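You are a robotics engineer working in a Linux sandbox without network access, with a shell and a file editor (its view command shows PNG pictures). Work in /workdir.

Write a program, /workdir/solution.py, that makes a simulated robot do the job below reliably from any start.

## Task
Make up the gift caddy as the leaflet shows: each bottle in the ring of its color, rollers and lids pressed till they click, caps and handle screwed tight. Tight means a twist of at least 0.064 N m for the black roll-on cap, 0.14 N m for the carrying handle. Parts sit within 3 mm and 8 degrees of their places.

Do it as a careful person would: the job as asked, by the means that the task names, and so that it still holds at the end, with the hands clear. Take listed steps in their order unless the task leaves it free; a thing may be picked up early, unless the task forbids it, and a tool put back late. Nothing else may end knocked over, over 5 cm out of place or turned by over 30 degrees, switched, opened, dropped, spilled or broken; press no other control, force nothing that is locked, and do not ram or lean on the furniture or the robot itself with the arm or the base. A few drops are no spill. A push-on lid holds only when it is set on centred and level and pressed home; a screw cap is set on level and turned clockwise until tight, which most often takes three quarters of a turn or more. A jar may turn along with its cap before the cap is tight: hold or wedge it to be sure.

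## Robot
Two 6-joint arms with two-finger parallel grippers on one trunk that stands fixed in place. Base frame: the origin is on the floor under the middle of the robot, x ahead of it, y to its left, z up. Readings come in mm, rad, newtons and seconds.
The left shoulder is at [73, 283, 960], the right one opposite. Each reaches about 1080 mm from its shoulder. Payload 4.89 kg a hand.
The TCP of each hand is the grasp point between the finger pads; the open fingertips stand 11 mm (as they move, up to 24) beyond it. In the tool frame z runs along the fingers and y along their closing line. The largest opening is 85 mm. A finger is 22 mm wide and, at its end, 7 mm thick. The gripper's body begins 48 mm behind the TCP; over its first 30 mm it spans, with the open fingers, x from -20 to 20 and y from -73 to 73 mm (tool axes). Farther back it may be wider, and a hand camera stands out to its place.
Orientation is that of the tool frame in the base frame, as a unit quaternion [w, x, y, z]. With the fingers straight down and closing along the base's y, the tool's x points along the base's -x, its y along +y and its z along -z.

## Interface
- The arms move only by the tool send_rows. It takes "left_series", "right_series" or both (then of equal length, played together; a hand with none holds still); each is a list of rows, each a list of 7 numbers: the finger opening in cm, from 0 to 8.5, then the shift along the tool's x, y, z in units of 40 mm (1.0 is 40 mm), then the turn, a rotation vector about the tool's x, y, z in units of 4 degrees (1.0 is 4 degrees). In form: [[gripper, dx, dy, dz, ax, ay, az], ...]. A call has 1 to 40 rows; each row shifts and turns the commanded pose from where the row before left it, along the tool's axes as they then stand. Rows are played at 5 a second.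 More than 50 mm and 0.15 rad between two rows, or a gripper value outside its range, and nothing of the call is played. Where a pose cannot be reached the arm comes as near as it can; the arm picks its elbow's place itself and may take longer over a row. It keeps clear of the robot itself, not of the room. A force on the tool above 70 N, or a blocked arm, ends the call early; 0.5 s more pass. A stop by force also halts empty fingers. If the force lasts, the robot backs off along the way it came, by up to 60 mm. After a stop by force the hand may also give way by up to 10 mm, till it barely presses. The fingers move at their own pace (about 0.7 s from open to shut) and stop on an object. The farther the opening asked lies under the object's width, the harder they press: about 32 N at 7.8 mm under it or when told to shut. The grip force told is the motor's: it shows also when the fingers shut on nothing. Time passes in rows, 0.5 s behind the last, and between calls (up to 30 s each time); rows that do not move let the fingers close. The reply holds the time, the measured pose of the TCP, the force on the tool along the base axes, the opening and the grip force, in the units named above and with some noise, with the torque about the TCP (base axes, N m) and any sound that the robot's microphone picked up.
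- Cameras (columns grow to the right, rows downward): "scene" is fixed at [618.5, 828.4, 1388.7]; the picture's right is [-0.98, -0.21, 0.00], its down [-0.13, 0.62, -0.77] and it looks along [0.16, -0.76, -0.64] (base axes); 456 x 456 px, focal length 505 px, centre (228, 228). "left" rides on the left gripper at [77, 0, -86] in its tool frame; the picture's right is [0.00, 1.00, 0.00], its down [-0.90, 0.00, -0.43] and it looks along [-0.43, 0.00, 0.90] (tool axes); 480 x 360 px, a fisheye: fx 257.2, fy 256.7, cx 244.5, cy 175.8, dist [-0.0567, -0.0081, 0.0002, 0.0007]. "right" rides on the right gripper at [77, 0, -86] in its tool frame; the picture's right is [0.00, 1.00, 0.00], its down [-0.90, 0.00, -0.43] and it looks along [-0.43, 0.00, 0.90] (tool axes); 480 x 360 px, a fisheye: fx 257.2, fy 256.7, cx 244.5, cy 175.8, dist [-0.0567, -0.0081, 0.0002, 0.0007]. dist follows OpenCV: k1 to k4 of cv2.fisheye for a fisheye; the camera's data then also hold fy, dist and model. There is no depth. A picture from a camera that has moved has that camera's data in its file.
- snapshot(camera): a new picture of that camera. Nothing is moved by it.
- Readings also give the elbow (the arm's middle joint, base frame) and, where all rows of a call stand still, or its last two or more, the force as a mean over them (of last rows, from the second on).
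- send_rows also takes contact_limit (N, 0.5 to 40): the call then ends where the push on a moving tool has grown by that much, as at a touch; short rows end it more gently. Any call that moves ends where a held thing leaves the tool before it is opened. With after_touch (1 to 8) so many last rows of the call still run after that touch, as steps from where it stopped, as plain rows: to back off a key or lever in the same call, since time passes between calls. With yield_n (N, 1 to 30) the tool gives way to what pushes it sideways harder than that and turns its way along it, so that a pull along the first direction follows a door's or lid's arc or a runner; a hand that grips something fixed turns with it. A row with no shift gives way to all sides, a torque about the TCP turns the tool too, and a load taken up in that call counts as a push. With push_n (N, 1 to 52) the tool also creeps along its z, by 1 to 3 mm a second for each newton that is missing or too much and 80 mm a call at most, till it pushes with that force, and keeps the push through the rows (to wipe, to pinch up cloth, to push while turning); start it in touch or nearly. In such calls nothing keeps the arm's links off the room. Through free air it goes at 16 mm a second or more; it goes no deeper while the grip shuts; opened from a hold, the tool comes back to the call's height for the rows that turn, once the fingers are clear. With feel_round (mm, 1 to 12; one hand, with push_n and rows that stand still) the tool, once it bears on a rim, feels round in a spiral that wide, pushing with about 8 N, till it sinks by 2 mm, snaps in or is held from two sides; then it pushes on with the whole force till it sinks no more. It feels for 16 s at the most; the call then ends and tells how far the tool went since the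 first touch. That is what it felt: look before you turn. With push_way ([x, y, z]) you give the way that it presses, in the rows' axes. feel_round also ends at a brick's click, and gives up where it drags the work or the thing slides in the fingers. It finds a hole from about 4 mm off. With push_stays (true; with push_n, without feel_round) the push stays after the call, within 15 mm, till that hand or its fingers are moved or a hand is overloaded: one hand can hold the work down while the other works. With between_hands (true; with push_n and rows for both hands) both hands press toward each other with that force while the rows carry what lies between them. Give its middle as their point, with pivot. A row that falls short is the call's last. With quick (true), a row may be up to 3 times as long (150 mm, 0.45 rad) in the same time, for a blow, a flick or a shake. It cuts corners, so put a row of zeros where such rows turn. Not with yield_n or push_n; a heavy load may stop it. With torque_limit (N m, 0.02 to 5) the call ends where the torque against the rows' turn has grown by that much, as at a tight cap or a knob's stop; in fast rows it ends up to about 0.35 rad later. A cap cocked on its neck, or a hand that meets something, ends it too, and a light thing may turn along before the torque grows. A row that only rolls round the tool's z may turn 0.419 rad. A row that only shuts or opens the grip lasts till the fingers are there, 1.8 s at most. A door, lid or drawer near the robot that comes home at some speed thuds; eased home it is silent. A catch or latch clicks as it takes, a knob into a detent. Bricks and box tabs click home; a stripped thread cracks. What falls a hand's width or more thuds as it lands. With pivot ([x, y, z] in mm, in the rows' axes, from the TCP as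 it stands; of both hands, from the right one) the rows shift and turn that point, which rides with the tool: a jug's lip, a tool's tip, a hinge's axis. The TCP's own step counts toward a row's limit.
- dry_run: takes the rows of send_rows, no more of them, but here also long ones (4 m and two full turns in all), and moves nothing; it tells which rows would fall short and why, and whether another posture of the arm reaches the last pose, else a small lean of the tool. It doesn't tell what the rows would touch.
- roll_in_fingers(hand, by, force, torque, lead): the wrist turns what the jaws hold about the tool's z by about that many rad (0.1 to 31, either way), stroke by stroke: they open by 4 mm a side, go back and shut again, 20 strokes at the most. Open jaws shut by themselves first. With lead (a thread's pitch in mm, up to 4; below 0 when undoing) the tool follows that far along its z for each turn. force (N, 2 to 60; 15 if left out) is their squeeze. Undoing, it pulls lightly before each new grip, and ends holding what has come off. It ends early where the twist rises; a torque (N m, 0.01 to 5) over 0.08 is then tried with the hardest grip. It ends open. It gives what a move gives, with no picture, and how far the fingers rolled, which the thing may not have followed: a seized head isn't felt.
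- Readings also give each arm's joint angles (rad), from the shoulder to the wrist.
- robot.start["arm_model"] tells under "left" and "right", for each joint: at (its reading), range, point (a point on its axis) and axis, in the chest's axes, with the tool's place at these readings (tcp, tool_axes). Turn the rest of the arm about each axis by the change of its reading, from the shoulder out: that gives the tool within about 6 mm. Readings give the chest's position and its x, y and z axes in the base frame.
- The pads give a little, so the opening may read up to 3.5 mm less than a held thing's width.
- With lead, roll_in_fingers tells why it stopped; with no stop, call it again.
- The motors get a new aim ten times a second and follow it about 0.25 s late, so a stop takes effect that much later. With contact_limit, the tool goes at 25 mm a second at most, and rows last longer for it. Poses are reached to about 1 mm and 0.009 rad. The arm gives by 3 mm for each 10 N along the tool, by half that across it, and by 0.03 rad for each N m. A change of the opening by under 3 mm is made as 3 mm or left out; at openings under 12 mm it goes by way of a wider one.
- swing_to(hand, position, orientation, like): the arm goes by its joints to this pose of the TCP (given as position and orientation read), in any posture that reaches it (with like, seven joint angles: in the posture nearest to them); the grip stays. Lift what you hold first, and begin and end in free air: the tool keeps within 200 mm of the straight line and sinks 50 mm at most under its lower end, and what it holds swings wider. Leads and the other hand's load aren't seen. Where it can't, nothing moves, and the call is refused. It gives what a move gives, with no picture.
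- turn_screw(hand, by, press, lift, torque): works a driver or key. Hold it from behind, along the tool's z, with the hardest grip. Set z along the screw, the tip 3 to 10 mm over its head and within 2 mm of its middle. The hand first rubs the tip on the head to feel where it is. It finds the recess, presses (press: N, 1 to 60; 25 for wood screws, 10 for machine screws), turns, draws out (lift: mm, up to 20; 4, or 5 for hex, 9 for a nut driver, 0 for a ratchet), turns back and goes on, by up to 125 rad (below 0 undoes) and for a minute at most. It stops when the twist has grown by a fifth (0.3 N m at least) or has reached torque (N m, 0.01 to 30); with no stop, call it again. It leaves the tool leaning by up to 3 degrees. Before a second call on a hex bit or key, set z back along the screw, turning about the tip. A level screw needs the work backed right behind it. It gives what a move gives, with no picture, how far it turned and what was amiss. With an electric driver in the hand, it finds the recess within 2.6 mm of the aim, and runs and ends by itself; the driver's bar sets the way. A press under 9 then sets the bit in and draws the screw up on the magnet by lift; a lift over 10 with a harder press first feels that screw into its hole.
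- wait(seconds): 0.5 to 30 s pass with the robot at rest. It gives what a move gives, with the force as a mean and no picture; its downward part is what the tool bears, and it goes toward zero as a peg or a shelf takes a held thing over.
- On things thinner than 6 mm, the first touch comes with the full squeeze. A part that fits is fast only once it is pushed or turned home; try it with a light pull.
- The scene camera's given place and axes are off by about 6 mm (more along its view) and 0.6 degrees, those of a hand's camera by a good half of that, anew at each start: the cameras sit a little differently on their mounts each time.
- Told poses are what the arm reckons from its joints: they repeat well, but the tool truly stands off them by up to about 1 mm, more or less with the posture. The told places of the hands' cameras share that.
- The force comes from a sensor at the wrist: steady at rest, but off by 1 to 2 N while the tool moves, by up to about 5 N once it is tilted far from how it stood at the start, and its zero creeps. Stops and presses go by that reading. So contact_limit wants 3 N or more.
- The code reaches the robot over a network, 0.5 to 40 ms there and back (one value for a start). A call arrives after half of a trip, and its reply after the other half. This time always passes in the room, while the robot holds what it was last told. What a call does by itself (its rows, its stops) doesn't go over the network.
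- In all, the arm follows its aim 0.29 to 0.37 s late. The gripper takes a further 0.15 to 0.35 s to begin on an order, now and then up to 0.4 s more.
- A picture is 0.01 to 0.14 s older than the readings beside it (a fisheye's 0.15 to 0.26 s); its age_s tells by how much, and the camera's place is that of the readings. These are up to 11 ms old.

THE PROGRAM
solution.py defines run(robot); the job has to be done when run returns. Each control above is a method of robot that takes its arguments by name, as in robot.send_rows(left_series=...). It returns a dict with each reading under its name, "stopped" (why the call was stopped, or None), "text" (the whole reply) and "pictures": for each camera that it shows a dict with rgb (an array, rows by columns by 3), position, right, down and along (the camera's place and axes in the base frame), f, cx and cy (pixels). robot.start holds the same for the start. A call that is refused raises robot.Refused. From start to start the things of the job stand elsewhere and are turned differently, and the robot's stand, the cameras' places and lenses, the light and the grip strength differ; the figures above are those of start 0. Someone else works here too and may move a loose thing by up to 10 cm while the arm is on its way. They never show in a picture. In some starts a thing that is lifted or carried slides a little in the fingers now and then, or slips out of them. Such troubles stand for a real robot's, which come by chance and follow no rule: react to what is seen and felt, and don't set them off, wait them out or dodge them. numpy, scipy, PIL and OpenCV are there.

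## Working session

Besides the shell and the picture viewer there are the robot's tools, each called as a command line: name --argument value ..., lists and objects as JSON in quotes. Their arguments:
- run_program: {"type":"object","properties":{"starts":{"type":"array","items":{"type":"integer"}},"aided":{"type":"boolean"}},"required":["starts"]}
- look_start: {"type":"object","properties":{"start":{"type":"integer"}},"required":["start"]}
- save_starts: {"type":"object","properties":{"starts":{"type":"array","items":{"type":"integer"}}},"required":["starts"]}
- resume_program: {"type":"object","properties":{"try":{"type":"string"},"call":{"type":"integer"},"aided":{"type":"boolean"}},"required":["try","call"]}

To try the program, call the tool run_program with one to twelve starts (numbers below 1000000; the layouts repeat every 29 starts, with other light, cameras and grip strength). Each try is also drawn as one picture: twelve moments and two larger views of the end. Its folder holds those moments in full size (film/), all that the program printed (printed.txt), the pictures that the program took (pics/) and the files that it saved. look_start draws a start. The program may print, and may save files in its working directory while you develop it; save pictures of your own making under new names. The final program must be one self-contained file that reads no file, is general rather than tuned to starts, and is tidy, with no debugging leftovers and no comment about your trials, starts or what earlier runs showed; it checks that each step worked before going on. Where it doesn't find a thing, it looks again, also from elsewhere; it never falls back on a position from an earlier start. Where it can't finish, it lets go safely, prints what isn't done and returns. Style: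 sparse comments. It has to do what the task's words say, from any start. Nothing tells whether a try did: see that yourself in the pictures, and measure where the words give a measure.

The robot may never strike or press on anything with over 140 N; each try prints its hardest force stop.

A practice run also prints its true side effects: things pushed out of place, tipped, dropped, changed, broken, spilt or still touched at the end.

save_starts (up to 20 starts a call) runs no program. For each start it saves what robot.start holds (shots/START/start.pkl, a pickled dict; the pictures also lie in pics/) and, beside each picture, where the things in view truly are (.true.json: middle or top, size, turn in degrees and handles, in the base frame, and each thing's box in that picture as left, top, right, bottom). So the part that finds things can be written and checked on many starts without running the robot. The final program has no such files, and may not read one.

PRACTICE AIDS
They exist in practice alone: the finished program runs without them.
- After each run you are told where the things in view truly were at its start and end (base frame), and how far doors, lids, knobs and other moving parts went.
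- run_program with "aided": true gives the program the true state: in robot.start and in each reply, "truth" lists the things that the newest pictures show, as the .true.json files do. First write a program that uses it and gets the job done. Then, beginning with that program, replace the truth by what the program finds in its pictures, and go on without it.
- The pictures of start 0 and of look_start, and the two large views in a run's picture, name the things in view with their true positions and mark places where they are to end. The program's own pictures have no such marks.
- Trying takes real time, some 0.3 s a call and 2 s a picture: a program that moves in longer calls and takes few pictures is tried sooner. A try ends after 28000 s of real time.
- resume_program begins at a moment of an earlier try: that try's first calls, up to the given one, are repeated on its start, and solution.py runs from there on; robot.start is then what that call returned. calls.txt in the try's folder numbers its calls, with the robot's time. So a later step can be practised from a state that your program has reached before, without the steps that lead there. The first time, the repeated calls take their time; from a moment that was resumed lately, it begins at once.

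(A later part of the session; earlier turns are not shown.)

```bash
cd /workdir/src; sed -n 381,660p g_job.py; cat ../dev/harness.py; cat ../build.py
```

```text
        return False

    def insert(self, hand, site, stance):
        """Sets the load into its seat while the other hand watches, and lets go."""
        scene, seat, watcher = self.scene, SEATS[site.kind], self.other(hand)

        def over(height):
            return self.aim(hand, target + UP * (scene.caddy.p[2] + height), UP, stance.R)

        target = scene.seat(site).p * [1, 1, 0]
        way = [over(seat.mouth + 25), over(seat.release), (stance.p - stance.R[:, 2] * STANDOFF, stance.R)]
        bearing = azimuth(stance.p + stance.R @ CAMERA_AT - target)
        look = (scene.seat(site, seat.mouth).p, sights(30, *bearing + rad([70, -70, 115, -115])), (160, 190, 230))
        self.travel(hand, *way[0], then=way[1:])
        self.look_at(watcher, *look, others=hand.body(*way), floor=TABLE + 45)
        for height in (seat.mouth + 5, seat.mouth + 2):
            target = self.gauge(hand, site, [hand.look(), watcher.look()])
            p, R = over(height)
            if norm(p - hand.p) > 45 or hand.arm.joints(p, R)[1] < 0:
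                raise Trouble(f"the {site.kind} has shifted in the fingers")
            if norm((p - hand.p)[:2]) > 3:
                hand.settle(p + UP * (hand.p - p)[2], R)
            hand.settle(p, R)
        hand.misses += 1
        clicks, sides = self.link.clicks, heading(azimuth(R[:, 1]) + rad([90, 0]))
        if not any(self.probe(hand, p + aside @ sides, R, seat) for aside in PROBES[:17 * hand.misses]):
            raise Trouble(f"the {site.kind} does not find its seat")
        scene.seated[site] = np.r_[scene.caddy.local(target)[:2], min(seat.release - 0.5, seat.home + 6)]
        self.turned[site] = 0.0
        self.let_go(hand, stance.opening)
        if self.link.clicks > clicks:
            self.clicked.add(site)
        self.confirm(site, [hand.look(), watcher.look()], seat.release - 1)

    def confirm(self, site, views, height, play=3.5):
        """Makes sure that a part sits on its site with its foot at about some height, and returns the height seen."""
        scene, views = self.scene, list(views)
        for last in (False, True):
            if not scene.track_caddy(views) and last:
                raise CaddyMoved
            due = scene.seat(site, height)
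            seen = fit(scene.seat(site, height), views, slack((1, 1, 2), 0.03), (8, 6, 4, 3, 2))
            off = seen.middle - due.middle
            if merit(seen, views) > (0.3 if last else 0.6) and max(norm(off[:2]), off[2], 20 * norm(seen.axis[:2])) < play:
                return height + off[2]
            for hand in self.hands * (not last):
                with suppress(Trouble):
                    views.append(self.look_at(hand, due.middle, sights(40, *AROUND), (170, 200, 240), views))
        del scene.seated[site]
        self.done.discard(site)
        self.clicked.discard(site)
        scene.refresh(views, due.middle, 200)
        raise Trouble(f"the {title(site)} does not sit in its place")

    def bring(self, site):
        hand = next((hand for hand in self.hands if hand.load), None) or self.fetch(site)
        if not self.suits(hand.load, site):
            return self.put_down(hand, None)
        stance = self.seat_station(hand, site, self.scene.solids(), [grasp_of(hand.load, hand.width)]).stance(0)
        if stance and hand.misses < 2:
            self.insert(hand, site, stance)
        else:
            self.put_down(hand, site)

    def press(self, site):
        """Presses a part home with the shut fingertips, step by step, till it clicks."""
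        part, solids = self.scene.seat(site, SEATS[site.kind].home), self.scene.solids(site)
        plans = [(plan.cost + 0.002 * norm(hand.p - part.p), plan.stances[0], hand) for hand in self.hands
                 if (plan := best_plan(Station(hand.arm, part, solids, presses(site.kind))))]
        if not plans:
            raise Trouble(f"no hand can press the {site.kind}")
        _, (_, p, R, _), hand = min(plans, key=lambda option: option[0])
        self.travel(hand, p + UP * 30, R, 0, [(p, R)])
        hand.settle(p + UP * 16, R)
        free, clicks, force = hand.push(), self.link.clicks, 0
        if hand.move(p + UP * 4.5, R, step=2.5, rest=3, contact_limit=5) or hand.push() > free + 3:
            self.withdraw(hand)
            self.confirm(site, [hand.look()], SEATS[site.kind].home)
            raise Trouble(f"the {site.kind} stands too high")
        while force < (20 if site in self.clicked else 48):
            hand.move(hand.p - UP * (3 if force < 35 else 1.5), rest=3)
            force = hand.push() - free
            if self.link.clicks > clicks:
                self.clicked.add(site)
            if hand.measured()[0][2] < p[2] - 4:
                break
        low = hand.measured()[0][2] - p[2]
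        hand.move(p + UP * 30, R, step=10, rest=2)
        hand.sync()
        if abs(low) > 3 or site not in self.clicked:
            self.confirm(site, [hand.look()], SEATS[site.kind].home)
            raise Trouble(f"the {site.kind} has not clicked")
        self.scene.seated[site][2] = SEATS[site.kind].home
        self.done.add(site)

    def screw_plan(self, site):
        """The hand and strokes for screwing, and for a cap the stance in which the other hand holds the bottle."""
        scene, best, limit = self.scene, None, np.inf
        bottle = site._replace(kind="bottle")
        for hand in self.hands:
            holder = self.other(hand)
            stances = holds(holder.arm, scene.seat(bottle), scene.solids(bottle)) if site.kind == "cap" else []
            bodies = itertools.chain([None], (holder.body((hold.p, hold.R), opening=hold.opening) for hold in stances))
            plans = strokes(hand.arm, scene.seat(site), scene.solids(site), bodies)
            for count, (hold, plan) in enumerate(zip([None, *stances], plans)):
                if (cost := plan.cost + (hold.cost if hold else 12 * (site.kind == "cap"))) < limit:
                    best, limit = (hand, plan, hold), cost
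                if limit < 2 + count / 15 or not (hold or plan.grasp):
                    break
        if not best:
            raise Trouble(f"no hand can turn the {site.kind}")
        return best

    def approach(self, hand, p, R, opening, way):
        """Brings the open fingers round something in the caddy, allowing for what their own camera sees."""
        local = self.scene.caddy.local(p)
        self.travel(hand, p - way, R, opening, [(p, R)])
        if not self.scene.track_caddy([hand.look()]):
            raise CaddyMoved
        p = self.scene.caddy.at(local)
        hand.settle(p - way * 0.8, R)
        if hand.move(p, R, step=4, rest=2, contact_limit=5):
            raise Trouble("the fingers met something in the caddy")

    def stroke(self, hand, site, plan, thread, stop):
        """Grips, turns till the stroke ends or the torque has risen by the stop, and lets go.

        Returns the turn, the twist that went with letting go, and the sensor's drift that stayed.
        """
        foot, angle, zero = self.scene.seat(site).p, plan.first, hand.wrench()
        inward = unit((self.scene.caddy.p - foot) * [1, 1, 0])
        hand.grip(plan.grasp.width - SQUEEZE)
        if not hand.holds():
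            raise Trouble(f"the fingers missed the {site.kind}")
        while angle > plan.last + 0.01:
            early = self.turned[site] + plan.first - angle < thread.least
            angles = np.maximum(angle - np.arange(1, 7 if early else 2) * np.pi / 24, plan.last)
            sinks = thread.bearing + (plan.first - angles) * thread.pitch / (2 * np.pi)
            hand.play([spun(plan.grasp, foot + thread.wedge * inward - UP * sink, at) for at, sink in zip(angles, sinks)])
            angle = angles[-1]
            if hand.twist(foot, zero) > stop:
                break
        hand.play([(hand.p, hand.R)])
        loaded = hand.wrench()
        hand.grip(plan.grasp.width + STROKE_PLAY)
        return plan.first - angle, -hand.twist(foot, loaded), hand.twist(foot, zero)

    def tighten(self, hand, site, plan, thread):
        """Strokes on till the part is tight, and tells whether it got so."""
        seated, drift = self.scene.seated[site], 0
        while self.turned[site] < thread.most:
            swept, twist, drift = self.stroke(hand, site, plan, thread, thread.tight + 0.04 + max(drift, 0))
            self.turned[site] += swept
            if twist > thread.tight and (self.turned[site] > thread.least or not thread.wedge):
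                return True
            seated[2] = max(seated[2] - swept * thread.pitch / (2 * np.pi), SEATS[site.kind].home)
            way = [spun(plan.grasp, self.scene.seat(site).p, angle)
                   for angle in np.linspace(plan.first - swept, plan.first, 2 + int(swept / 0.3))]
            hand.play(way, quick=True)
            hand.sync()
            hand.settle(*way[-1])
        self.turned[site] = thread.most / 2
        return False

    def screw(self, site):
        """Screws a part down till it is tight. A bottle is held by the other hand, or else wedged in its ring."""
        scene = self.scene
        hand, plan, hold = self.screw_plan(site)
        holder, opening = self.other(hand), plan.grasp.width + STROKE_PLAY
        way = [spun(plan.grasp, scene.seat(site).p, angle) for angle in np.linspace(plan.first, plan.last, 12)]
        try:
            if hold:
                self.approach(holder, hold.p, hold.R, hold.opening, hold.R[:, 2] * STANDOFF)
                holder.busy = True
                holder.grip(hold.opening - STROKE_PLAY - SQUEEZE)
                if not holder.holds():
                    raise Trouble("the fingers missed the bottle")
            elif gap(hand.body(*way), holder.body()) < TRAVEL_ROOM:
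                self.park_all(holder, hand)
            self.approach(hand, *spun(plan.grasp, scene.seat(site).p, plan.first), opening, -UP * HOVER)
            tight = self.tighten(hand, site, plan, WEDGED_CAP if site.kind == "cap" and not hold else THREADS[site.kind])
        finally:
            for each, width in ((hand, opening), (holder, hold and hold.opening)):
                if width and each.holds():
                    each.grip(width)
            holder.busy = False
        hand.move(hand.p + UP * HOVER, step=10, rest=2)
        hand.sync()
        if hold:
            self.let_go(holder, hold.opening)
        else:
            self.look_at(holder, scene.seat(site).middle, sights(30, *AROUND), (190, 230), others=hand.body())
        views = [hand.look(), holder.look()]
        height = self.confirm(site, views, SEATS[site.kind].home + 2, 5)
        if not tight or height > SEATS[site.kind].home + 1.8:
            raise Trouble(f"the {site.kind} is not screwed home")
        scene.seated[site][2] = SEATS[site.kind].home
        self.done.add(site)

    def advance(self, site):
        if site not in self.scene.seated:
            self.bring(site)
        elif site.kind in PRESSED:
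            self.press(site)
        elif site.kind in THREADS:
            self.screw(site)
        else:
            self.done.add(site)

    def recover(self, trouble):
        print(f"{trouble}; trying again")
        for hand in self.hands:
            with suppress(Trouble):
                self.withdraw(hand)
        if isinstance(trouble, CaddyMoved):
            with suppress(Trouble):
                self.regain_caddy()

    def next_site(self, kind):
        """Of the open sites of a kind, one that is begun, or else the one that has been tried least."""
        sites = [site for i, site in enumerate(SITES) if site.kind == kind and site not in self.done
                 and self.steps[site] < STEPS and all(other in self.done for other in SITES[:i] if other.at == site.at)]
        begun = [site for site in sites if site in self.scene.seated
                 or any(hand.load and self.suits(hand.load, site) for hand in self.hands)]
        return min(begun or sites, key=lambda site: self.steps[site] // 3, default=None)

    def attempt(self, step, *arguments):
        try:
            step(*arguments)
            return True
        except (Trouble, np.linalg.LinAlgError) as trouble:
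            self.recover(trouble)
            return False

    def audit(self):
        """Looks at the finished parts once more. What no longer sits in its place is open again."""
        views = [view for hand in self.hands for view in self.circle(hand, 2, (230, 270, 310), 40)]
        if not self.scene.track_caddy(views):
            raise CaddyMoved
        for site in SITES:
            if site in self.done and site.kind in ("cap", "lid", "dipper", "handle"):
                self.attempt(self.confirm, site, views, SEATS[site.kind].home, 8)

    def assemble(self):
        for kind in PARTS:
            while site := self.next_site(kind):
                self.steps[site] += 1
                self.attempt(self.advance, site)

    def work(self):
        if any(self.attempt(self.survey, turned) for turned in (0, 0.7, 1.4)):
            self.assemble()
            any(self.attempt(self.audit) for _ in range(2))
            self.assemble()

    def finish(self):
        """Puts down what is still held, takes the hands clear and tells what is not done."""
        for hand in self.hands:
            with suppress(Trouble):
                if hand.load:
                    self.put_down(hand, None)
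        for hand in self.hands:
            with suppress(Trouble):
                self.park_all(hand, self.other(hand))
        missing = [title(site) for site in SITES if site not in self.done]
        print("Not done: " + ", ".join(missing) if missing else "The caddy is made up.")


def run(robot):
    job = Job(robot)
    try:
        job.work()
    finally:
        job.finish()
# ---- development harness
import pickle,time,traceback,sys
BLIND=False; UPTO=None; RESUME=None; TEST=None
OUT=open('log.txt','w'); LOG=[]; JOB=[None]; T0=time.time()
def say(*a): print('%6.1f'%JOB[0].link.readings['t'],*[np.round(x,2).tolist() if isinstance(x,(np.ndarray,np.floating)) else x for x in a],flush=True,file=OUT)
_uid=itertools.count()
def dumpthing(t):
    if t is None: return None
    if not hasattr(t,'uid'): t.uid=next(_uid)
    return (t.kind,t.p.copy(),t.R.copy(),t.colour,t.uid)
def model():
    j=JOB[0]; s=j.scene
    return dict(caddy=dumpthing(s.caddy),boards=[*map(dumpthing,s.boards)],leaflet=dumpthing(s.leaflet),loose=[*map(dumpthing,s.loose)],seated={tuple(k):v.copy() for k,v in s.seated.items()},
        loads={h.name:dumpthing(h.load) for h in j.hands},mounts={h.name:(h.mount.p.copy(),h.mount.R.copy()) for h in j.hands},done=[tuple(k) for k in j.done],bounds=s.bounds,bare=s.bare)
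def event(what,**k): LOG.append(dict(event=what,t=JOB[0].link.readings['t'],model=model(),state={k:v for k,v in JOB[0].link.readings.items() if k not in('pictures','text','truth')},**k))
def _look(self):
    st={k:v for k,v in self.link.readings.items() if k not in('pictures','text','truth')}
    r=self.link.call('snapshot',camera=self.name); pic=r['pictures'][self.name]; d=dict(pic); d.pop('rgb')
    tag=[f.name for f in traceback.extract_stack()[:-1] if f.name in('survey','find','fetch','pick','insert','confirm','press','screw','regain_caddy','put_down','audit')]
    LOG.append(dict(d,event='look',hand=self.name,tag=tag[-1] if tag else '',n=r.get('taken'),t=st['t'],state=st,model=model(),truth=r.get('truth')))
    return View(pic,self.mount)
Hand.look=_look
def wrap(cls,name,before=None,after=None):
    old=getattr(cls,name)
    def new(self,*a,**k):
        b=before(self,*a,**k) if before else None
        r=old(self,*a,**k)
        if after: after(self,b,r,*a,**k)
        return r
    setattr(cls,name,new)
def lean_of(R): return round(float(np.degrees(np.arccos(np.clip(-R[2,2],-1,1)))))
wrap(Job,'advance',lambda s,site:event('advance',site=tuple(site)) or say('--',title(site),site.at,'real %.0f cpu %.0f'%(time.time()-T0,time.process_time())))
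wrap(Job,'pick',lambda s,h,part,p,R,w:(say('pick',h.name,part.kind,np.round(part.middle,1),part.axis,'lean',lean_of(R),'open',h.opening),event('pick',hand=h.name,part=dumpthing(part))),lambda s,b,r,h,*a:say(' got',h.width))
wrap(Job,'let_go',lambda s,h,o:event('let_go',hand=h.name))
wrap(Job,'put_down',None,lambda s,b,r,h,site:say('put down',np.round(list(s.scene.loose)[-1].middle),list(s.scene.loose)[-1].axis))
wrap(Job,'recover',lambda s,t:(say('TROUBLE',t),event('trouble',text=str(t))))
_print=print
def print(*a,**k):
    if 'file' in k or 'trying again' not in str(a[0]): _print(*a,**k)
wrap(Job,'survey',None,lambda s,b,r,*a:(say('survey',s.scene.caddy.p,{k:sum(p.kind==k for p in s.scene.loose) for k in PARTS},[(b.kind,np.round(b.p[:2])) for b in s.scene.boards],s.scene.leaflet and np.round(s.scene.leaflet.p),'wall',s.scene.bounds['p'][2,1]+s.scene.bounds['half'][2,1],s.scene.bounds['p'][1,0]-s.scene.bounds['half'][1,0],[h.mount.p.round(1) for h in s.hands]),event('survey')))
wrap(Job,'gauge',lambda s,h,site,v:(h.load,s.scene.seat(site).p),lambda s,b,r,h,site,v:(say(' gauge dp',h.load.p-b[0].p,'da %.1f'%np.degrees(np.arccos(np.clip(h.load.axis@b[0].axis,-1,1))),'target',(r-b[1])[:2],'agree',np.array([agreement(t,[u]) for t in(h.carried(),s.scene.caddy) for u in v])),event('gauge',hand=h.name,site=tuple(site),wmount=(v[1].mount.p,v[1].mount.R))))
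TW=[]
wrap(Hand,'twist',None,lambda s,b,r,*a:TW.append('%.0f'%(100*r)))
wrap(Job,'stroke',lambda *a:TW.clear(),lambda s,b,r,h,site,*a:say('  stroke %.1f+%.2f'%(s.turned[site],r[0]),'twist %.2f drift %.2f'%r[1:],' '.join(TW),'z %.1f'%h.measured()[0][2]))
wrap(Job,'screw_plan',None,lambda s,b,r,site:say(' screw',r[0].name,'lean',lean_of(r[1].grasp.R),'stroke %.1f'%(r[1].first-r[1].last),'hold',r[2] and lean_of(r[2].R)))
def conf(s,site,views,height,*a):
    seen=fit(s.scene.seat(site,height),views,slack((1,1,2),.03),(8,6,4,3,2)); say(' confirm',site.kind,seen.middle-s.scene.seat(site,height).middle,'tilt %.1f'%np.degrees(np.arccos(min(1,seen.axis[2]))),'agree %.2f merit %.2f'%(agreement(seen,views),merit(seen,views)))
wrap(Job,'confirm',conf)
_call=Link.call
def call(self,control,**k):
    r=_call(self,control,**k); self.n=getattr(self,'n',0)+1
    if control!='snapshot':
        h=[h for h in HANDS if h+'_series' in k][0]; f=sys._getframe(1); names=[]
        while f: names.append(f.f_code.co_name); f=f.f_back
        fine=names[2]=='press' and 'travel' not in names or names[2] in('probe','put_down') and 'travel' not in names
        if r['stopped'] or r.get('heard') or fine: say('   #%d'%self.n,names[2],h[0],r[h+'_position'],'F',r.get(h+'_mean force',r[h+'_force']),'Tz',r[h+'_torque'][2],'w',r[h+'_gripper_width'],r.get('heard') or '',(r['stopped'] or '')[:70])
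    return r
Link.call=call
def run(robot):
    if BLIND:
        Job.read_load=lambda s,h,v:event('read_load',hand=h.name); Job.confirm=lambda s,site,*a:SEATS[site.kind].home
        def gauge(s,h,site,v):
            s.scene.track_caddy(v); event('gauge',hand=h.name,site=tuple(site)); return s.scene.seat(site).p*[1,1,0]
        Job.gauge=gauge
    if RESUME:
        def unplain(x):
            if isinstance(x,tuple) and x and x[0]=='nd': return np.frombuffer(x[3],np.dtype(x[1])).reshape(x[2]).copy()
            if isinstance(x,dict): return {k:unplain(v) for k,v in x.items()}
            return type(x)(map(unplain,x)) if isinstance(x,(list,tuple)) else x
        m,more,st=unplain(pickle.loads(lzma.decompress(base64.b85decode(RESUME))))
        for k,v in {**st,**more}.items(): robot.start.setdefault(k,v)
    job=JOB[0]=Job(robot)
    if RESUME:
        s=job.scene; thing=lambda a:a and Thing(*a[:4]); s.caddy=thing(m['caddy']); s.boards=[*map(thing,m['boards'])]; s.leaflet=thing(m['leaflet']); s.loose={thing(a):1. for a in m['loose']}
        s.seated={Site(*k):v for k,v in m['seated'].items()}; s.bounds=m['bounds']; s.bare=m['bare']; job.done={Site(*k) for k in m['done']}; job.turned={k:0. for k in s.seated}
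        for h in job.hands:
            h.load=thing(m['loads'][h.name]); h.mount.p,h.mount.R=m['mounts'][h.name]
            if h.load: h.opening=h.width-8
        job.survey=lambda *a:event('survey')
    if TEST: job.work=lambda:TEST(job)
    if UPTO:
        old=job.next_site; job.next_site=lambda kind:old(kind) if kind in UPTO else None
    try:
        try: job.work()
        except Exception: traceback.print_exc(file=sys.stdout)
        job.finish()
    finally:
        _print([e['text'] for e in LOG if e['event']=='trouble'][:6].__repr__()[:300]); event('end'); pickle.dump(LOG,open('log.pkl','wb')); say('real %.0f cpu %.0f'%(time.time()-T0,time.process_time()))
import sys,glob,pickle,lzma,base64,numpy as np
net=[l for f in sys.argv[1].split(',') for l in pickle.load(open(f,'rb'))]; raw=b''
for W,b in net:
    sc=(np.abs(W).max(0)/127+1e-12).astype('<f4'); raw+=np.array(W.shape,'<u2').tobytes()+sc.tobytes()+b.astype('<f4').tobytes()+np.rint(W/sc).astype('i1').tobytes()
t=base64.b85encode(lzma.compress(raw,preset=9)).decode()
src='\n\n'.join(open(f).read() for f in sorted(glob.glob('/workdir/src/[a-y]_*.py')))
src+='\n\n# The weights of the two nets.\nWEIGHTS = """\n'+'\n'.join(t[i:i+120] for i in range(0,len(t),120))+'\n"""\n'
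for extra in sys.argv[2:]: src+='\n'+(open(extra).read() if extra.endswith('.py') else extra)+'\n'
open('/workdir/solution.py','w').write(src); print(len(src))
```

```bash
cd /workdir/dev; cat mk2.py; echo; cat lib.py; grep -n "def resting_poses" -A32 ../src/d_plan.py
```

```text
# labels for the pictures of aided runs
from refine import *
import replay,copy,time
from replay import load,looks,thing,rgb_of
NAMES={'bottle':'bottle','pot':'pot','dipper':'dipper','roller':'roller','cap':'cap','lid':'lid','handle':'handle'}
COL={'lavender':'lavender','tea':'green','rose':'rose','citrus':'citrus'}
def axis_at(t,az): return heading(np.float64(az))*np.sin(rad(t))+UP*np.cos(rad(t))
def to_frame(v,p,R):
    u=copy.copy(v); u.told=((v.told[0]-p)@R,R.T@v.told[1]); return u
def from_frame(t,p,R): return t.moved(p+R@t.p,R@t.R)
def ang(a,b): return np.degrees(np.arccos(np.clip(a@b,-1,1)))
def label_run(run,most=190,verbose=True):
    L=load(run); E=looks(run,L); lay=int(run.split('start')[1])%29; sv=[e for e in L if e['event']=='survey']
    if not sv: return []
    M0=sv[0]['model']; F=pickle.load(open(f'/workdir/dev/fits/{58+lay}.pkl','rb')) if lay<28 else None
    clean=undump(F['things']) if F else []
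    table=F['table'] if F else (round((M0['bounds']['p'][1,0]-M0['bounds']['half'][1,0]-593)/50)*50+593,round((M0['bounds']['p'][2,1]+M0['bounds']['half'][2,1]+643)/50)*50-643)
    grasp=0
    for e in L:
        grasp+=e['event']=='pick'; e['grasp']=grasp
    keep=[]
    for e in E:
        if e['tag']=='survey': e['model']=M0
        e['sig']=np.r_[e['position'],100*np.array(e['along']),e['state'][OTHER[e['hand']]+'_position']]
        if all(o['grasp']!=e['grasp'] or norm(o['sig']-e['sig'])>6 for o in keep): keep.append(e)
    rng=np.random.default_rng(0)
    def worth(e):
        ld=[a[0] for a in e['model']['loads'].values() if a]
        return rng.random()+.6*bool(ld)+.5*any(k in('roller','handle','dipper') for k in ld)+.2*(e['tag']=='survey')+.3*(e['tag']=='screw')
    ids=sorted(np.argsort([-worth(e) for e in keep])[:most]); E=[keep[i] for i in ids]
    V=[]; clusters=[]; caddy=thing(M0['caddy'])
    fixed=[t for t in clean if t.kind not in PARTS and t.kind!='caddy'] or [*map(thing,M0['boards']),thing(M0['leaflet'])]
    for e in E:
        e['rgb']=rgb_of(e); v=View(e,Thing('mount',*M0['mounts'][e['hand']])); V.append(v); m=e['model']; st=e['state']
        v.img=(np.sqrt(cv2.GaussianBlur(e['rgb'].astype(np.float32),(0,0),.5)/255+.01)*1.5).astype(np.float16)
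        e['tool']={h:pose_of(st,h) for h in HANDS}; items=[]; c=thing(m['caddy'])
        tc=[t for t in e['truth'] if 'caddy' in t['name']]; e['bad']=False
        def fits(c): return norm(c.p[:2]-tc[0]['centre'][:2])<2.2 and abs((np.degrees(azimuth(c.R[:,0]))-tc[0]['yaw']+180)%360-180)<1.3
        if not tc or fits(c): caddy=c if tc else caddy
        elif not fits(caddy): caddy=Thing('caddy',[*tc[0]['centre'][:2],740],turn(UP*rad(tc[0]['yaw'])))
        e['caddy']=caddy=caddy.moved([*caddy.p[:2],740],caddy.R)
        loads={h:from_frame(thing(a),*e['tool'][h]) for h,a in m['loads'].items() if a and st[h+'_grasp_force']>8}
        sc=Scene(0); sc.caddy=caddy; sc.seated={Site(*k):x for k,x in m['seated'].items()}
        model=[(t,h) for h,t in loads.items()]+[(thing(a),None) for a in m['loose']]+[(sc.seat(k),None) for k in sc.seated]
        for t in e['truth']:
            k=t['name'].split()[-1]
            if k not in PARTS: continue
            it=dict(kind=k,c=np.array(t['centre']),tilt=t['tilt'],yaw=t['yaw'],colour=COL.get(t['name'].split()[0]) if k=='bottle' else None,hand=None,guess=None,true=True)
            near=[x for x in model if x[0].kind==k and norm(x[0].middle-it['c'])<(14+LENGTH[k]/4 if x[1] else 9)]
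            if near: x=min(near,key=lambda x:norm(x[0].middle-it['c'])); model.remove(x); it['guess'],it['hand']=x
            items.append(it)
        for t,h in model:
            if sum(i['kind']==t.kind for i in items)<COUNT[t.kind]:
                items.append(dict(kind=t.kind,c=t.middle,tilt=tilt(t),yaw=None,colour=t.colour if t.kind=='bottle' else None,hand=h,guess=t,true=False,cut=len(e['truth'])>=16 and t.kind in('cap','lid','handle')))
        for it in items:
            p,R=it['frame']=e['tool'][it['hand']] if it['hand'] else (np.zeros(3),np.eye(3)); it['lc']=(it['c']-p)@R; it['e']=e; it['v']=v
            for C in clusters:
                a=C[0]
                if a['kind']==it['kind'] and a['hand']==it['hand'] and norm(np.mean([x['lc'] for x in C[-5:]],0)-it['lc'])<(2.6 if it['hand'] else 1.5) and (a['e']['grasp']==e['grasp'] if it['hand'] else abs(a['tilt']-it['tilt'])<4 and (it['tilt']<5 or it['tilt']>175 or not(a['true'] and it['true']) or abs((a['yaw']-it['yaw']+180)%360-180)<5)):
                    C.append(it); break
            else: clusters.append([it])
        e['items']=items
    def compose(e):
        return [e['caddy'],*fixed,*[it['thing'] for it in e['items'] if it.get('thing')]]
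    # first poses
    for C in clusters:
        a=([x for x in C if x['true']] or C)[0]; k=a['kind']; T=[x for x in C if x['true']] or C; c=np.mean([x['lc'] for x in T],0); R=a['frame'][1]
        same=[t for t in clean if t.kind==k and not a['hand'] and norm(t.middle-c)<(1.6 if a['true'] else 5) and (abs(tilt(t)-a['tilt'])<7 or not a['true'])]
        if same and a['true'] and 80<a['tilt']<100 and abs(np.sin(azimuth(same[0].axis)-rad(a['yaw'])))<.97: same=[]
        if same: opts=[same[0].moved(same[0].p,same[0].R)]
        elif not a['true']: opts=[cand(k,c,a['guess'].axis@R)]
        elif a['tilt']<1.5 and not a['hand'] or a['tilt']>178.5: opts=[cand(k,c,axis_at(180*(a['tilt']>90),0)@R)]
        else:
            A=[axis_at(a['tilt'],z)@R for z in (rad(a['yaw'])+np.array([1,-1])*np.pi/2 if abs(a['tilt']-90)<3 else np.arange(72)*np.pi/36)]
            miss=[np.sqrt(np.mean([(ang(x['frame'][1]@u,UP)-x['tilt'])**2 for x in T]))+(max(abs(u[1])-.03,0)*20*(abs(a['guess'].axis@R[:,1])<.1)+.03*ang(u,a['guess'].axis@R) if a['hand'] else 0) for u in A]
            opts=[]
            for i in np.argsort(miss):
                if miss[i]<min(miss)+2.5 and all(ang(A[i],o.axis)>14 for o in opts): opts.append(cand(k,c,A[i]))
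        if a['hand'] and abs(opts[0].axis[1])<.1:
            for o in opts: o.p[1]-=o.middle[1]
        C[0]['opts']=opts; C[0]['clean']=bool(same); C[0]['c0']=c
        for x in C: x['thing']=from_frame(opts[0],*x['frame']); x['thing'].colour=x['colour']
    # cameras, by what stands still
    for e,v in zip(E,V):
        still=[t for t in [e['caddy'],*fixed,*[it['thing'] for it in e['items'] if not it['hand'] and it['kind'] in('pot','lid','cap','bottle')]] if t.kind!='leaflet' and dot(unit(t.middle-v.eye),v.axes[:,2])>.4]
        old=v.eye,v.axes; m0=v.mount; v.mount=m0.moved(m0.p,m0.R); still=[t.moved(t.p,t.R) for t in still]
        adjust({v.mount:slack(.5,.002),**{t:slack((.4,.4,.05),1e-4,.004) for t in still}},[(t,v) for t in still],(4,3,2))
        dR=v.axes@old[1].T; p,R=e['tool'][e['hand']]; e['tool'][e['hand']]=(v.eye+dR@(p-old[0]),dR@R); e['shift']=v.eye-old[0]
        for it in e['items']:
            if it['hand']: it['frame']=e['tool'][it['hand']]
        e['things']={id(t):t for t in still}
    def occlude(e,v):
        C=Canvas(v)
        for t in compose(e):
            for P in SHAPES[t.kind][0].pieces: C.draw(P,t.p,t.R,1)
        v.depth=C.z.astype(np.float16); C.c[:]=0
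        for h in HANDS:
            for P in gripper(min(max(e['state'][h+'_gripper_width'],0),85.3)): C.draw(P,*e['tool'][h],2,cache=False)
        v.robot=cv2.dilate((C.c==2).astype(np.uint8),np.ones((5,5)))>0
    for e,v in zip(E,V): occlude(e,v)
    class W:
        def __init__(s,v): s.__dict__=dict(v.__dict__); s.img=v.img.astype(np.float32); s.depth=v.depth.astype(np.float32)
    WV=type('WV',(W,View),{})
    for C in clusters:
        a=C[0]; k=a['kind']; true=any(x['true'] for x in C)
        vs=[WV(u) for u in near_views(a['opts'][0],[to_frame(x['v'],*x['frame']) for x in C if not a['hand'] or x['e']['hand']==a['hand']],8)]
        if a['hand']: vs=vs[:4]
        best=a['opts'][0]; a['score']=None
        if vs:
            level=not a['hand'] and (abs(best.axis[2])>.9999 or abs(best.axis[2])<.02)
            prior=slack((.9,.3,.9) if a['hand'] else .15 if a['clean'] else .3 if true else 1,(1e-3 if level else .006 if a['clean'] else .012 if LENGTH[k]>60 else .03),.03 if level else None)/4*len(vs)
            opts=[pfit(o,vs,prior*(1 if len(a['opts'])==1 else np.r_[1,1,1,.3,.3,.3]),(4,3,2,2,1.5)) for o in a['opts'][:10]]
            best=max(opts,key=lambda o:pscore(o,vs)+(len(opts)>1)*.5*merit(o,vs)+.03*(o is opts[0])); a['score']=pscore(best,vs); a['agree']=agreement(best,vs)
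        a['best']=best
        for x in C:
            t=x['thing']=from_frame(best,*x['frame']); t.colour=x['colour']; x['cluster']=a
            if x['hand'] and x['hand']!=x['e']['hand'] and near_views(t,[x['v']]): pfit(t,[WV(x['v'])],slack(.5,.004),(3,2,2,1.5)); x['moved']=t.middle-from_frame(best,*x['frame']).middle
    out=[]
    for e,v in zip(E,V):
        off=set()
        for it in e['items']:
            t=it['thing']; a=it['cluster']
            if not it['true']:
                if not it['cut']:
                    C=Canvas(v); [C.draw(P,t.p,t.R,1) for P in SHAPES[t.kind][0].pieces]; n=((C.c>0)&(C.z<v.depth+1)&~v.robot).sum()
                    if n>400: it['thing']=None; off.add(t.kind)
                elif not a['clean'] and a['score'] is not None and a['score']<.12 and a['agree']<.3: off.add(t.kind); e['bad']=bool(it['hand'])
        off|={k for k in('cap','lid','handle') if len(e['truth'])>=16 and sum(i['kind']==k for i in e['items'])<COUNT[k]}
        h=e['hand']; o=OTHER[h]; far=e['tool'][o]; mv=[it['moved'] for it in e['items'] if 'moved' in it]
        code=render(e,v,compose(e),table,own=e['tool'][h],far=(far[0]+sum(mv),far[1]))
        e['code']=code; e['off']=tuple(off); v.img=v.depth=v.robot=v.maps=None
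        if not e['bad']: out.append(e)
    if verbose: print(run,len(out),'pictures; shift rms',np.std([e['shift'] for e in E],0).round(2),'off',sum(bool(e['off']) for e in out),'held',' '.join('%s%.2f'%(C[0]['kind'][0],C[0]['score'] or 0) for C in clusters if C[0]['hand']),flush=True)
    for e,v in zip(E,V): e['view']=v
    return out
def weight(e):
    ld=[a[0] for a in e['model']['loads'].values() if a]; return 1+.5*bool(ld)+.7*any(k in('roller','handle') for k in ld)
if __name__=='__main__':
    for run in sys.argv[2:]:
        t=time.time(); out=label_run(run)
        if out:
            pack(f'/workdir/ds/{sys.argv[1]}/{run}',[(e['rgb'],e['code'],e['off'],weight(e)) for e in out])
            pickle.dump([dict(file=e['file'],tag=e['tag'],hand=e['hand'],view=(e['view'].told,e['view'].mount.p,e['view'].mount.R),tool=e['tool'],caddy=dump([e['caddy']])[0],things=[(*dump([i['thing']])[0],i['hand'],i['true']) for i in e['items'] if i['thing']]) for e in out],open(f'/workdir/ds/{sys.argv[1]}/{run}.info','wb'))
        print('%.0fs'%(time.time()-t),flush=True)

import glob as _g,os as _os,pickle as _pk
for _f in sorted(_g.glob('/workdir/src/[a-y]_*.py')): exec(compile(open(_f).read(),_f,'exec'),globals())
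NETS=[_os.environ.get('NET','/workdir/dev/net5.pkl'),_os.environ.get('RNET','/workdir/dev/r2.pkl')]
@lru_cache
def nets(): return [_pk.load(open(f,'rb')) for f in NETS]
_View=View
class View(_View):
    """maps: True segments the picture, None leaves it."""
    def __init__(self,picture,mount,maps=True):
        if maps is True: return _View.__init__(self,picture,mount)
        self.mount,self.maps,self.rgb=mount,None,picture.get('rgb')
        self.told=np.array(picture["position"],float),Rotation.from_matrix(np.column_stack([picture[n] for n in("right","down","along")])).as_matrix()
        self.focal,self.centre=np.array([picture["f"],picture["fy"]]),np.array([picture["cx"],picture["cy"]]); self.bend=np.r_[picture["dist"][::-1],1]
def mount_of(x): return Thing('mount',x[:3],turn(x[3:]))
188:def resting_poses(part, spot):
189-    """The ways in which a part can be left on a spot of the table."""
190-    kind = part.kind
191-    standing = [part.moved(spot, np.eye(3))] * (kind not in ("dipper", "handle"))
192-    return standing + slanted_poses(part, spot, 0)
193-
194-
195-def slanted_poses(part, spot, slope):
196-    """The part, touching a spot of the table, with its axis at a slope towards each of eight sides."""
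197-    poses = [part.moved(spot, upright(axis)) for axis in sights(slope, *np.arange(8) * np.pi / 4)]
198-    return [pose.moved(pose.p + np.r_[(spot - pose.middle)[:2], spot[2] - skin(pose)[:, 2].min()], pose.R) for pose in poses]
199-
200-
201-def holds(arm, bottle, solids):
202-    """The stances in which a hand can hold a seated bottle from the side, the best first."""
203-    width, found = GRIPS["bottle"][0][2], []
204-    for lean, height in itertools.product(rad([50, 56, 62, 68, -62, -70, -78, -86]), (36, 46)):
205-        R = SPINS @ downward(0, lean)
206-        p = bottle.at(UP * height) - R[..., 2] * (fingertip(width) - 10)
207-        sweep = [(width, 0, 0)] + [(width + STROKE_PLAY, back, 0) for back in (0, 12, 28, STANDOFF)]
208-        costs = strain(*sweep_room(arm, p, R, sweep, solids)) + R[:, 2, 2] ** 2
209-        found += [Stance(*stance, width + STROKE_PLAY) for stance in zip(costs, p, R) if np.isfinite(stance[0])]
210-    return sorted(found, key=lambda stance: stance.cost)
211-
212-
213-def presses(kind):
214-    """Poses of the shut fingertips on the middle of a part's top."""
215-    found = []
216-    for lean in rad([0, 10, -10, 20, -20, 30, -30]):
217-        R = downward(0, lean)
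218-        edge = -np.sign(R[2, 0]) * (kind == "lid" and lean != 0) * PAD_HALF_WIDTH
219-        found.append(Grasp(UP * LENGTH[kind] - R @ [edge, 0, fingertip(0)], R, 0, 3 * abs(lean)))
220-    return found
```

```bash
cd /workdir/dev; cat train.py; cat captest.py | head -40; du -sh ../ds/* ../runs; df -h /workdir | tail -1
```

```text
import os; os.environ['OPENBLAS_NUM_THREADS']='1'
import sys,time,pickle,glob,numpy as np,cv2
cv2.setNumThreads(1)
from concurrent.futures import ThreadPoolExecutor
f32=np.float32; NC=19; W=(24,32,40,40,32); CROP=160; IGN=1<<30
def init(rng):
    def L(k,i,o,g=1.): return [(rng.standard_normal((k*k*i,o))*g*np.sqrt(2/(k*k*i))).astype(f32),np.zeros(o,f32)]
    P=[];c=3
    for n,w in enumerate(W): P+=[L(3 if n==0 else 1,4*c,w,.8),L(3,w,w,.4)]; c=w
    for w in W[-2::-1]: P+=[L(1,c,w,.4),L(3,w,w,.4)]; c=w
    P.append(L(1,c,NC,.2)); P[-1][1][:]=-3; return P
def cols(x):
    n,h,w,c=x.shape; p=np.zeros((n*(h+2)*(w+2)+2*(w+2)+2,c),f32); p[:n*(h+2)*(w+2)].reshape(n,h+2,w+2,c)[:,1:-1,1:-1]=x
    return np.ascontiguousarray(np.lib.stride_tricks.as_strided(p,(len(p)-2,3*c),p.strides))
def conv3(x,Wt):
    n,h,w,c=x.shape; X=cols(x); m=n*(h+2)*(w+2); Wt=Wt.reshape(3,3*c,-1); y=X[:m]@Wt[0]; y+=X[w+2:m+w+2]@Wt[1]; y+=X[2*(w+2):]@Wt[2]
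    return y.reshape(n,h+2,w+2,-1)[:,:h,:w],X
class Tape:
    def __init__(s,P): s.P=P; s.i=0; s.st=[]; s.G=[None]*len(P)
    def layer(s,x):
        Wt,b=s.P[s.i]; s.i+=1
        if len(Wt)==x.shape[-1]: s.st.append(x); return (x.reshape(-1,len(Wt))@Wt+b).reshape(*x.shape[:3],-1)
        y,X=conv3(x,Wt); s.st.append(X); return y+b
    def back(s,g,need=True):
        s.i-=1; Wt,b=s.P[s.i]; X=s.st.pop(); n,h,w,o=g.shape; g2=g.reshape(-1,o); gb=np.ones(len(g2),f32)@g2
        if X.ndim==4: s.G[s.i]=[X.reshape(-1,len(Wt)).T@g2,gb]; return (g2@Wt.T).reshape(n,h,w,-1)
        gp=np.zeros((n,h+2,w+2,o),f32); gp[:,:h,:w]=g; gp=gp.reshape(-1,o); m=len(gp)
        s.G[s.i]=[np.vstack([X[k*(w+2):k*(w+2)+m].T@gp for k in range(3)]),gb]
        if need: return conv3(g,np.ascontiguousarray(Wt.reshape(3,3,-1,o)[::-1,::-1].transpose(0,1,3,2)))[0]
    def refine(s,x):
        x=np.maximum(x,0); y=np.maximum(s.layer(x),0); s.st.append((x>0,y>0)); return x+y
    def rback(s,g):
        a,b=s.st.pop(); return (g+s.back(g*b))*a
def s2d(x): n,h,w,c=x.shape; return x.reshape(n,h//2,2,w//2,2,c).transpose(0,1,3,2,4,5).reshape(n,h//2,w//2,4*c)
def d2s(x): n,h,w,c=x.shape; return x.reshape(n,h,w,2,2,c//4).transpose(0,1,3,2,4,5).reshape(n,2*h,2*w,c//4)
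CW=np.array([3,8,4,2,2,4,4,.4,1,2,.5,.5,.4,2,4,2,2,2,2],f32)
def grads(P,x,y,w):
    T=Tape(P); lv=[]
    for _ in W: x=T.refine(T.layer(s2d(x))); lv.append(x)
    for sk in lv[-2::-1]:
        u=T.layer(x); n,h,ww,c=u.shape; x=T.refine((sk.reshape(n,h,2,ww,2,c)+u[:,:,None,:,None]).reshape(sk.shape))
    z=T.layer(x); p=1/(1+np.exp(-np.clip(z,-20,20))); e=p-y; g=e*w; loss=(g*e).reshape(-1,NC).sum(0); g*=CW/(g.size/NC)
    g=T.back(g); sk=[]
    for _ in W[1:]:
        g=T.rback(g); sk.append(g); g=T.back(g[:,::2,::2]+g[:,1::2,::2]+g[:,::2,1::2]+g[:,1::2,1::2])
    for k in range(len(W)-1,-1,-1):
        g=T.back(T.rback(g),k>0)
        if k: g=d2s(g)+sk[k-1]
    return T.G,loss,(y*w).reshape(-1,NC).sum(0)
class Data:
    def __init__(s,dirs):
        s.items=[]; s.w=[]
        for d in dirs:
            d,_,wt=d.partition(':')
            for f in sorted(glob.glob(d+'/*.pkl')):
                meta=pickle.load(open(f,'rb')); s.items+=[(f[:-4]+'.npy',i,m) for i,m in enumerate(meta)]; s.w+=[float(wt or 1)*m.get('w',1) for m in meta]
        s.cum=np.cumsum(s.w)/sum(s.w); print(len(s.items),'pictures',flush=True)
    def sample(s,rng):
        f,i,m=s.items[np.searchsorted(s.cum,rng.random())]; a=np.array(np.load(f,mmap_mode='r')[i])
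        sp=m['spots']
        c=sp[rng.integers(len(sp))]+rng.uniform(-55,55,2) if len(sp) and rng.random()<.8 else rng.uniform([40,40],[440,320])
        k=np.exp(rng.uniform(-.2,.3)); an=rng.normal(0,.15) if rng.random()<.7 else rng.uniform(-3.2,3.2); fl=rng.choice([-1,1])
        A=np.array([[np.cos(an)*fl,-np.sin(an)],[np.sin(an)*fl,np.cos(an)]])/k; c=np.clip(c,[55,55],[425,305]); M=np.c_[A,c-A@[CROP/2,CROP/2]]
        x=cv2.warpAffine(np.ascontiguousarray(a[...,:3]),M,(CROP,CROP),flags=cv2.WARP_INVERSE_MAP|(cv2.INTER_CUBIC if rng.random()<.7 else cv2.INTER_LINEAR),borderValue=(0,0,0)).astype(f32)/255
        code=cv2.warpAffine(np.ascontiguousarray(a[...,3]),M,(CROP,CROP),flags=cv2.WARP_INVERSE_MAP|cv2.INTER_NEAREST,borderValue=255)
        if rng.random()<.3: x=cv2.GaussianBlur(x,(0,0),rng.uniform(.4,1.))
        g=x.mean(2,keepdims=True); x=np.clip(g+(x-g)*f32(rng.uniform(.8,1.2)),0,1)**f32(np.exp(rng.normal(0,.12)))
        x=x*(np.exp(rng.normal(0,.04,3)+rng.normal(0,.16))).astype(f32)+rng.standard_normal(x.shape,f32)*f32(rng.uniform(0,.015))
        Y=m['y'];Wt=m['wt']; q=[code[a::2,b::2] for a in(0,1) for b in(0,1)]
        y=Y[q[0]]+Y[q[1]]+Y[q[2]]+Y[q[3]]; w=np.minimum(Wt[q[0]],Wt[q[3]])
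        return np.clip(x,0,1)*f32(255/64)-2,y*f32(.25),w.astype(f32)
def ns(G):
    X=G/(np.linalg.norm(G)+1e-12); t=X.shape[0]>X.shape[1]; X=X.T if t else X
    for _ in range(5): A=X@X.T; X=3.4445*X+(-4.775*A+2.0315*A@A)@X
    return X.T if t else X
if __name__=='__main__':
    out,secs,lr,start=sys.argv[1],float(sys.argv[2]),float(sys.argv[3]),sys.argv[4]; D=Data(sys.argv[5:]); seed=int(time.time())
    P=init(np.random.default_rng(0)) if start=='-' else pickle.load(open(start,'rb')); rngs=[np.random.default_rng([seed,k]) for k in range(2)]
    M=[[np.zeros_like(a) for a in l] for l in P]; V=[[np.zeros_like(a) for a in l] for l in P]; pool=ThreadPoolExecutor(2); t0=time.time(); it=0; acc=np.zeros((2,NC)); nxt=0
    def work(k):
        tot=None
        for _ in range(3):
            r=grads(P,*map(np.stack,zip(*[D.sample(rngs[k]) for _ in range(2)])))
            tot=r if tot is None else ([[a+b for a,b in zip(u,v)] for u,v in zip(tot[0],r[0])],tot[1]+r[1],tot[2]+r[2])
        return tot
    while (f:=(time.time()-t0)/secs)<1:
        R=list(pool.map(work,(0,1))); it+=1; a=lr*min(it/40,1,(1-f)*1.5+.01)
        G=[[u+v for u,v in zip(x,y)] for x,y in zip(R[0][0],R[1][0])]; nrm=np.sqrt(sum((g**2).sum() for l in G for g in l)); avg=nrm if it==1 else .98*avg+.02*min(nrm,2*avg); sc=f32(min(1,1.5*avg/nrm))
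        for i,l in enumerate(P):
            for j in(0,1):
                g=G[i][j]*sc; M[i][j]+=.08*(g-M[i][j])
                if j==0 and i<len(P)-1: l[0]*=f32(1-a*.03); l[0]-=f32(a)*ns(.92*M[i][0]+.08*g).astype(f32)
                else: V[i][j]+=.01*(g*g-V[i][j]); l[j]-=f32(a*.3)*M[i][j]/(np.sqrt(V[i][j]/(1-.99**it))+1e-9)
        acc+=np.array([R[0][1]+R[1][1],R[0][2]+R[1][2]])
        if f>nxt: nxt+=.1; print(it,'%.2f'%f,' '.join('%.0f'%v for v in 1000*acc[0]/(acc[1]+1)),flush=True); acc[:]=0; pickle.dump(P,open(out,'wb'))
    print(it,' '.join('%.0f'%v for v in 1000*acc[0]/(acc[1]+1))); pickle.dump(P,open(out,'wb'))
from fake import *
import fake
for st in (69,73,81,58,63,64,68,78,80,76):
    j=setup(st); j.sweep=lambda *a:[]; j.circle=lambda *a:[]; j.survey(); [setattr(h,'opening',20) or h.link.readings.update({h.name+'_gripper_width':20}) for h in j.hands]; s=j.scene
    s.loose={t:1 for t in s.loose if t.kind not in('bottle','roller','cap')}
    for x in SITES[:8]: s.seated[x]=np.r_[x.at,SEATS[x.kind].home]
    out=[]
    for x in SITES[8:12]: s.seated[x]=np.r_[x.at,SEATS[x.kind].home]
    t=time.time()
    for x in SITES[8:12]:
        s.seated[x][2]=76
        try:
            h,plan,hold=j.screw_plan(x); out.append('%s %.1f st%3.0f ln%3.0f h%.1f/%2.0f'%(h.name[0],plan.cost,np.degrees(plan.first-plan.last),np.degrees(np.arccos(-plan.grasp.R[2,2])),hold.cost,-np.sign(hold.R[2,0])*np.degrees(np.arccos(-hold.R[2,2]))))
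        except Trouble:
            out.append('FAIL')
        s.seated[x][2]=71.5
    print(st,s.caddy.p[:2].round(),round(np.degrees(azimuth(s.caddy.R[:,0]))),' | '.join(out),'%.0fs'%(time.time()-t),flush=True)
484M	../ds/a
5.2G	../ds/b
394M	../ds/r
111M	../ds/w
4.6G	../runs
/dev/vda        252G   13G   69G  16% /
```

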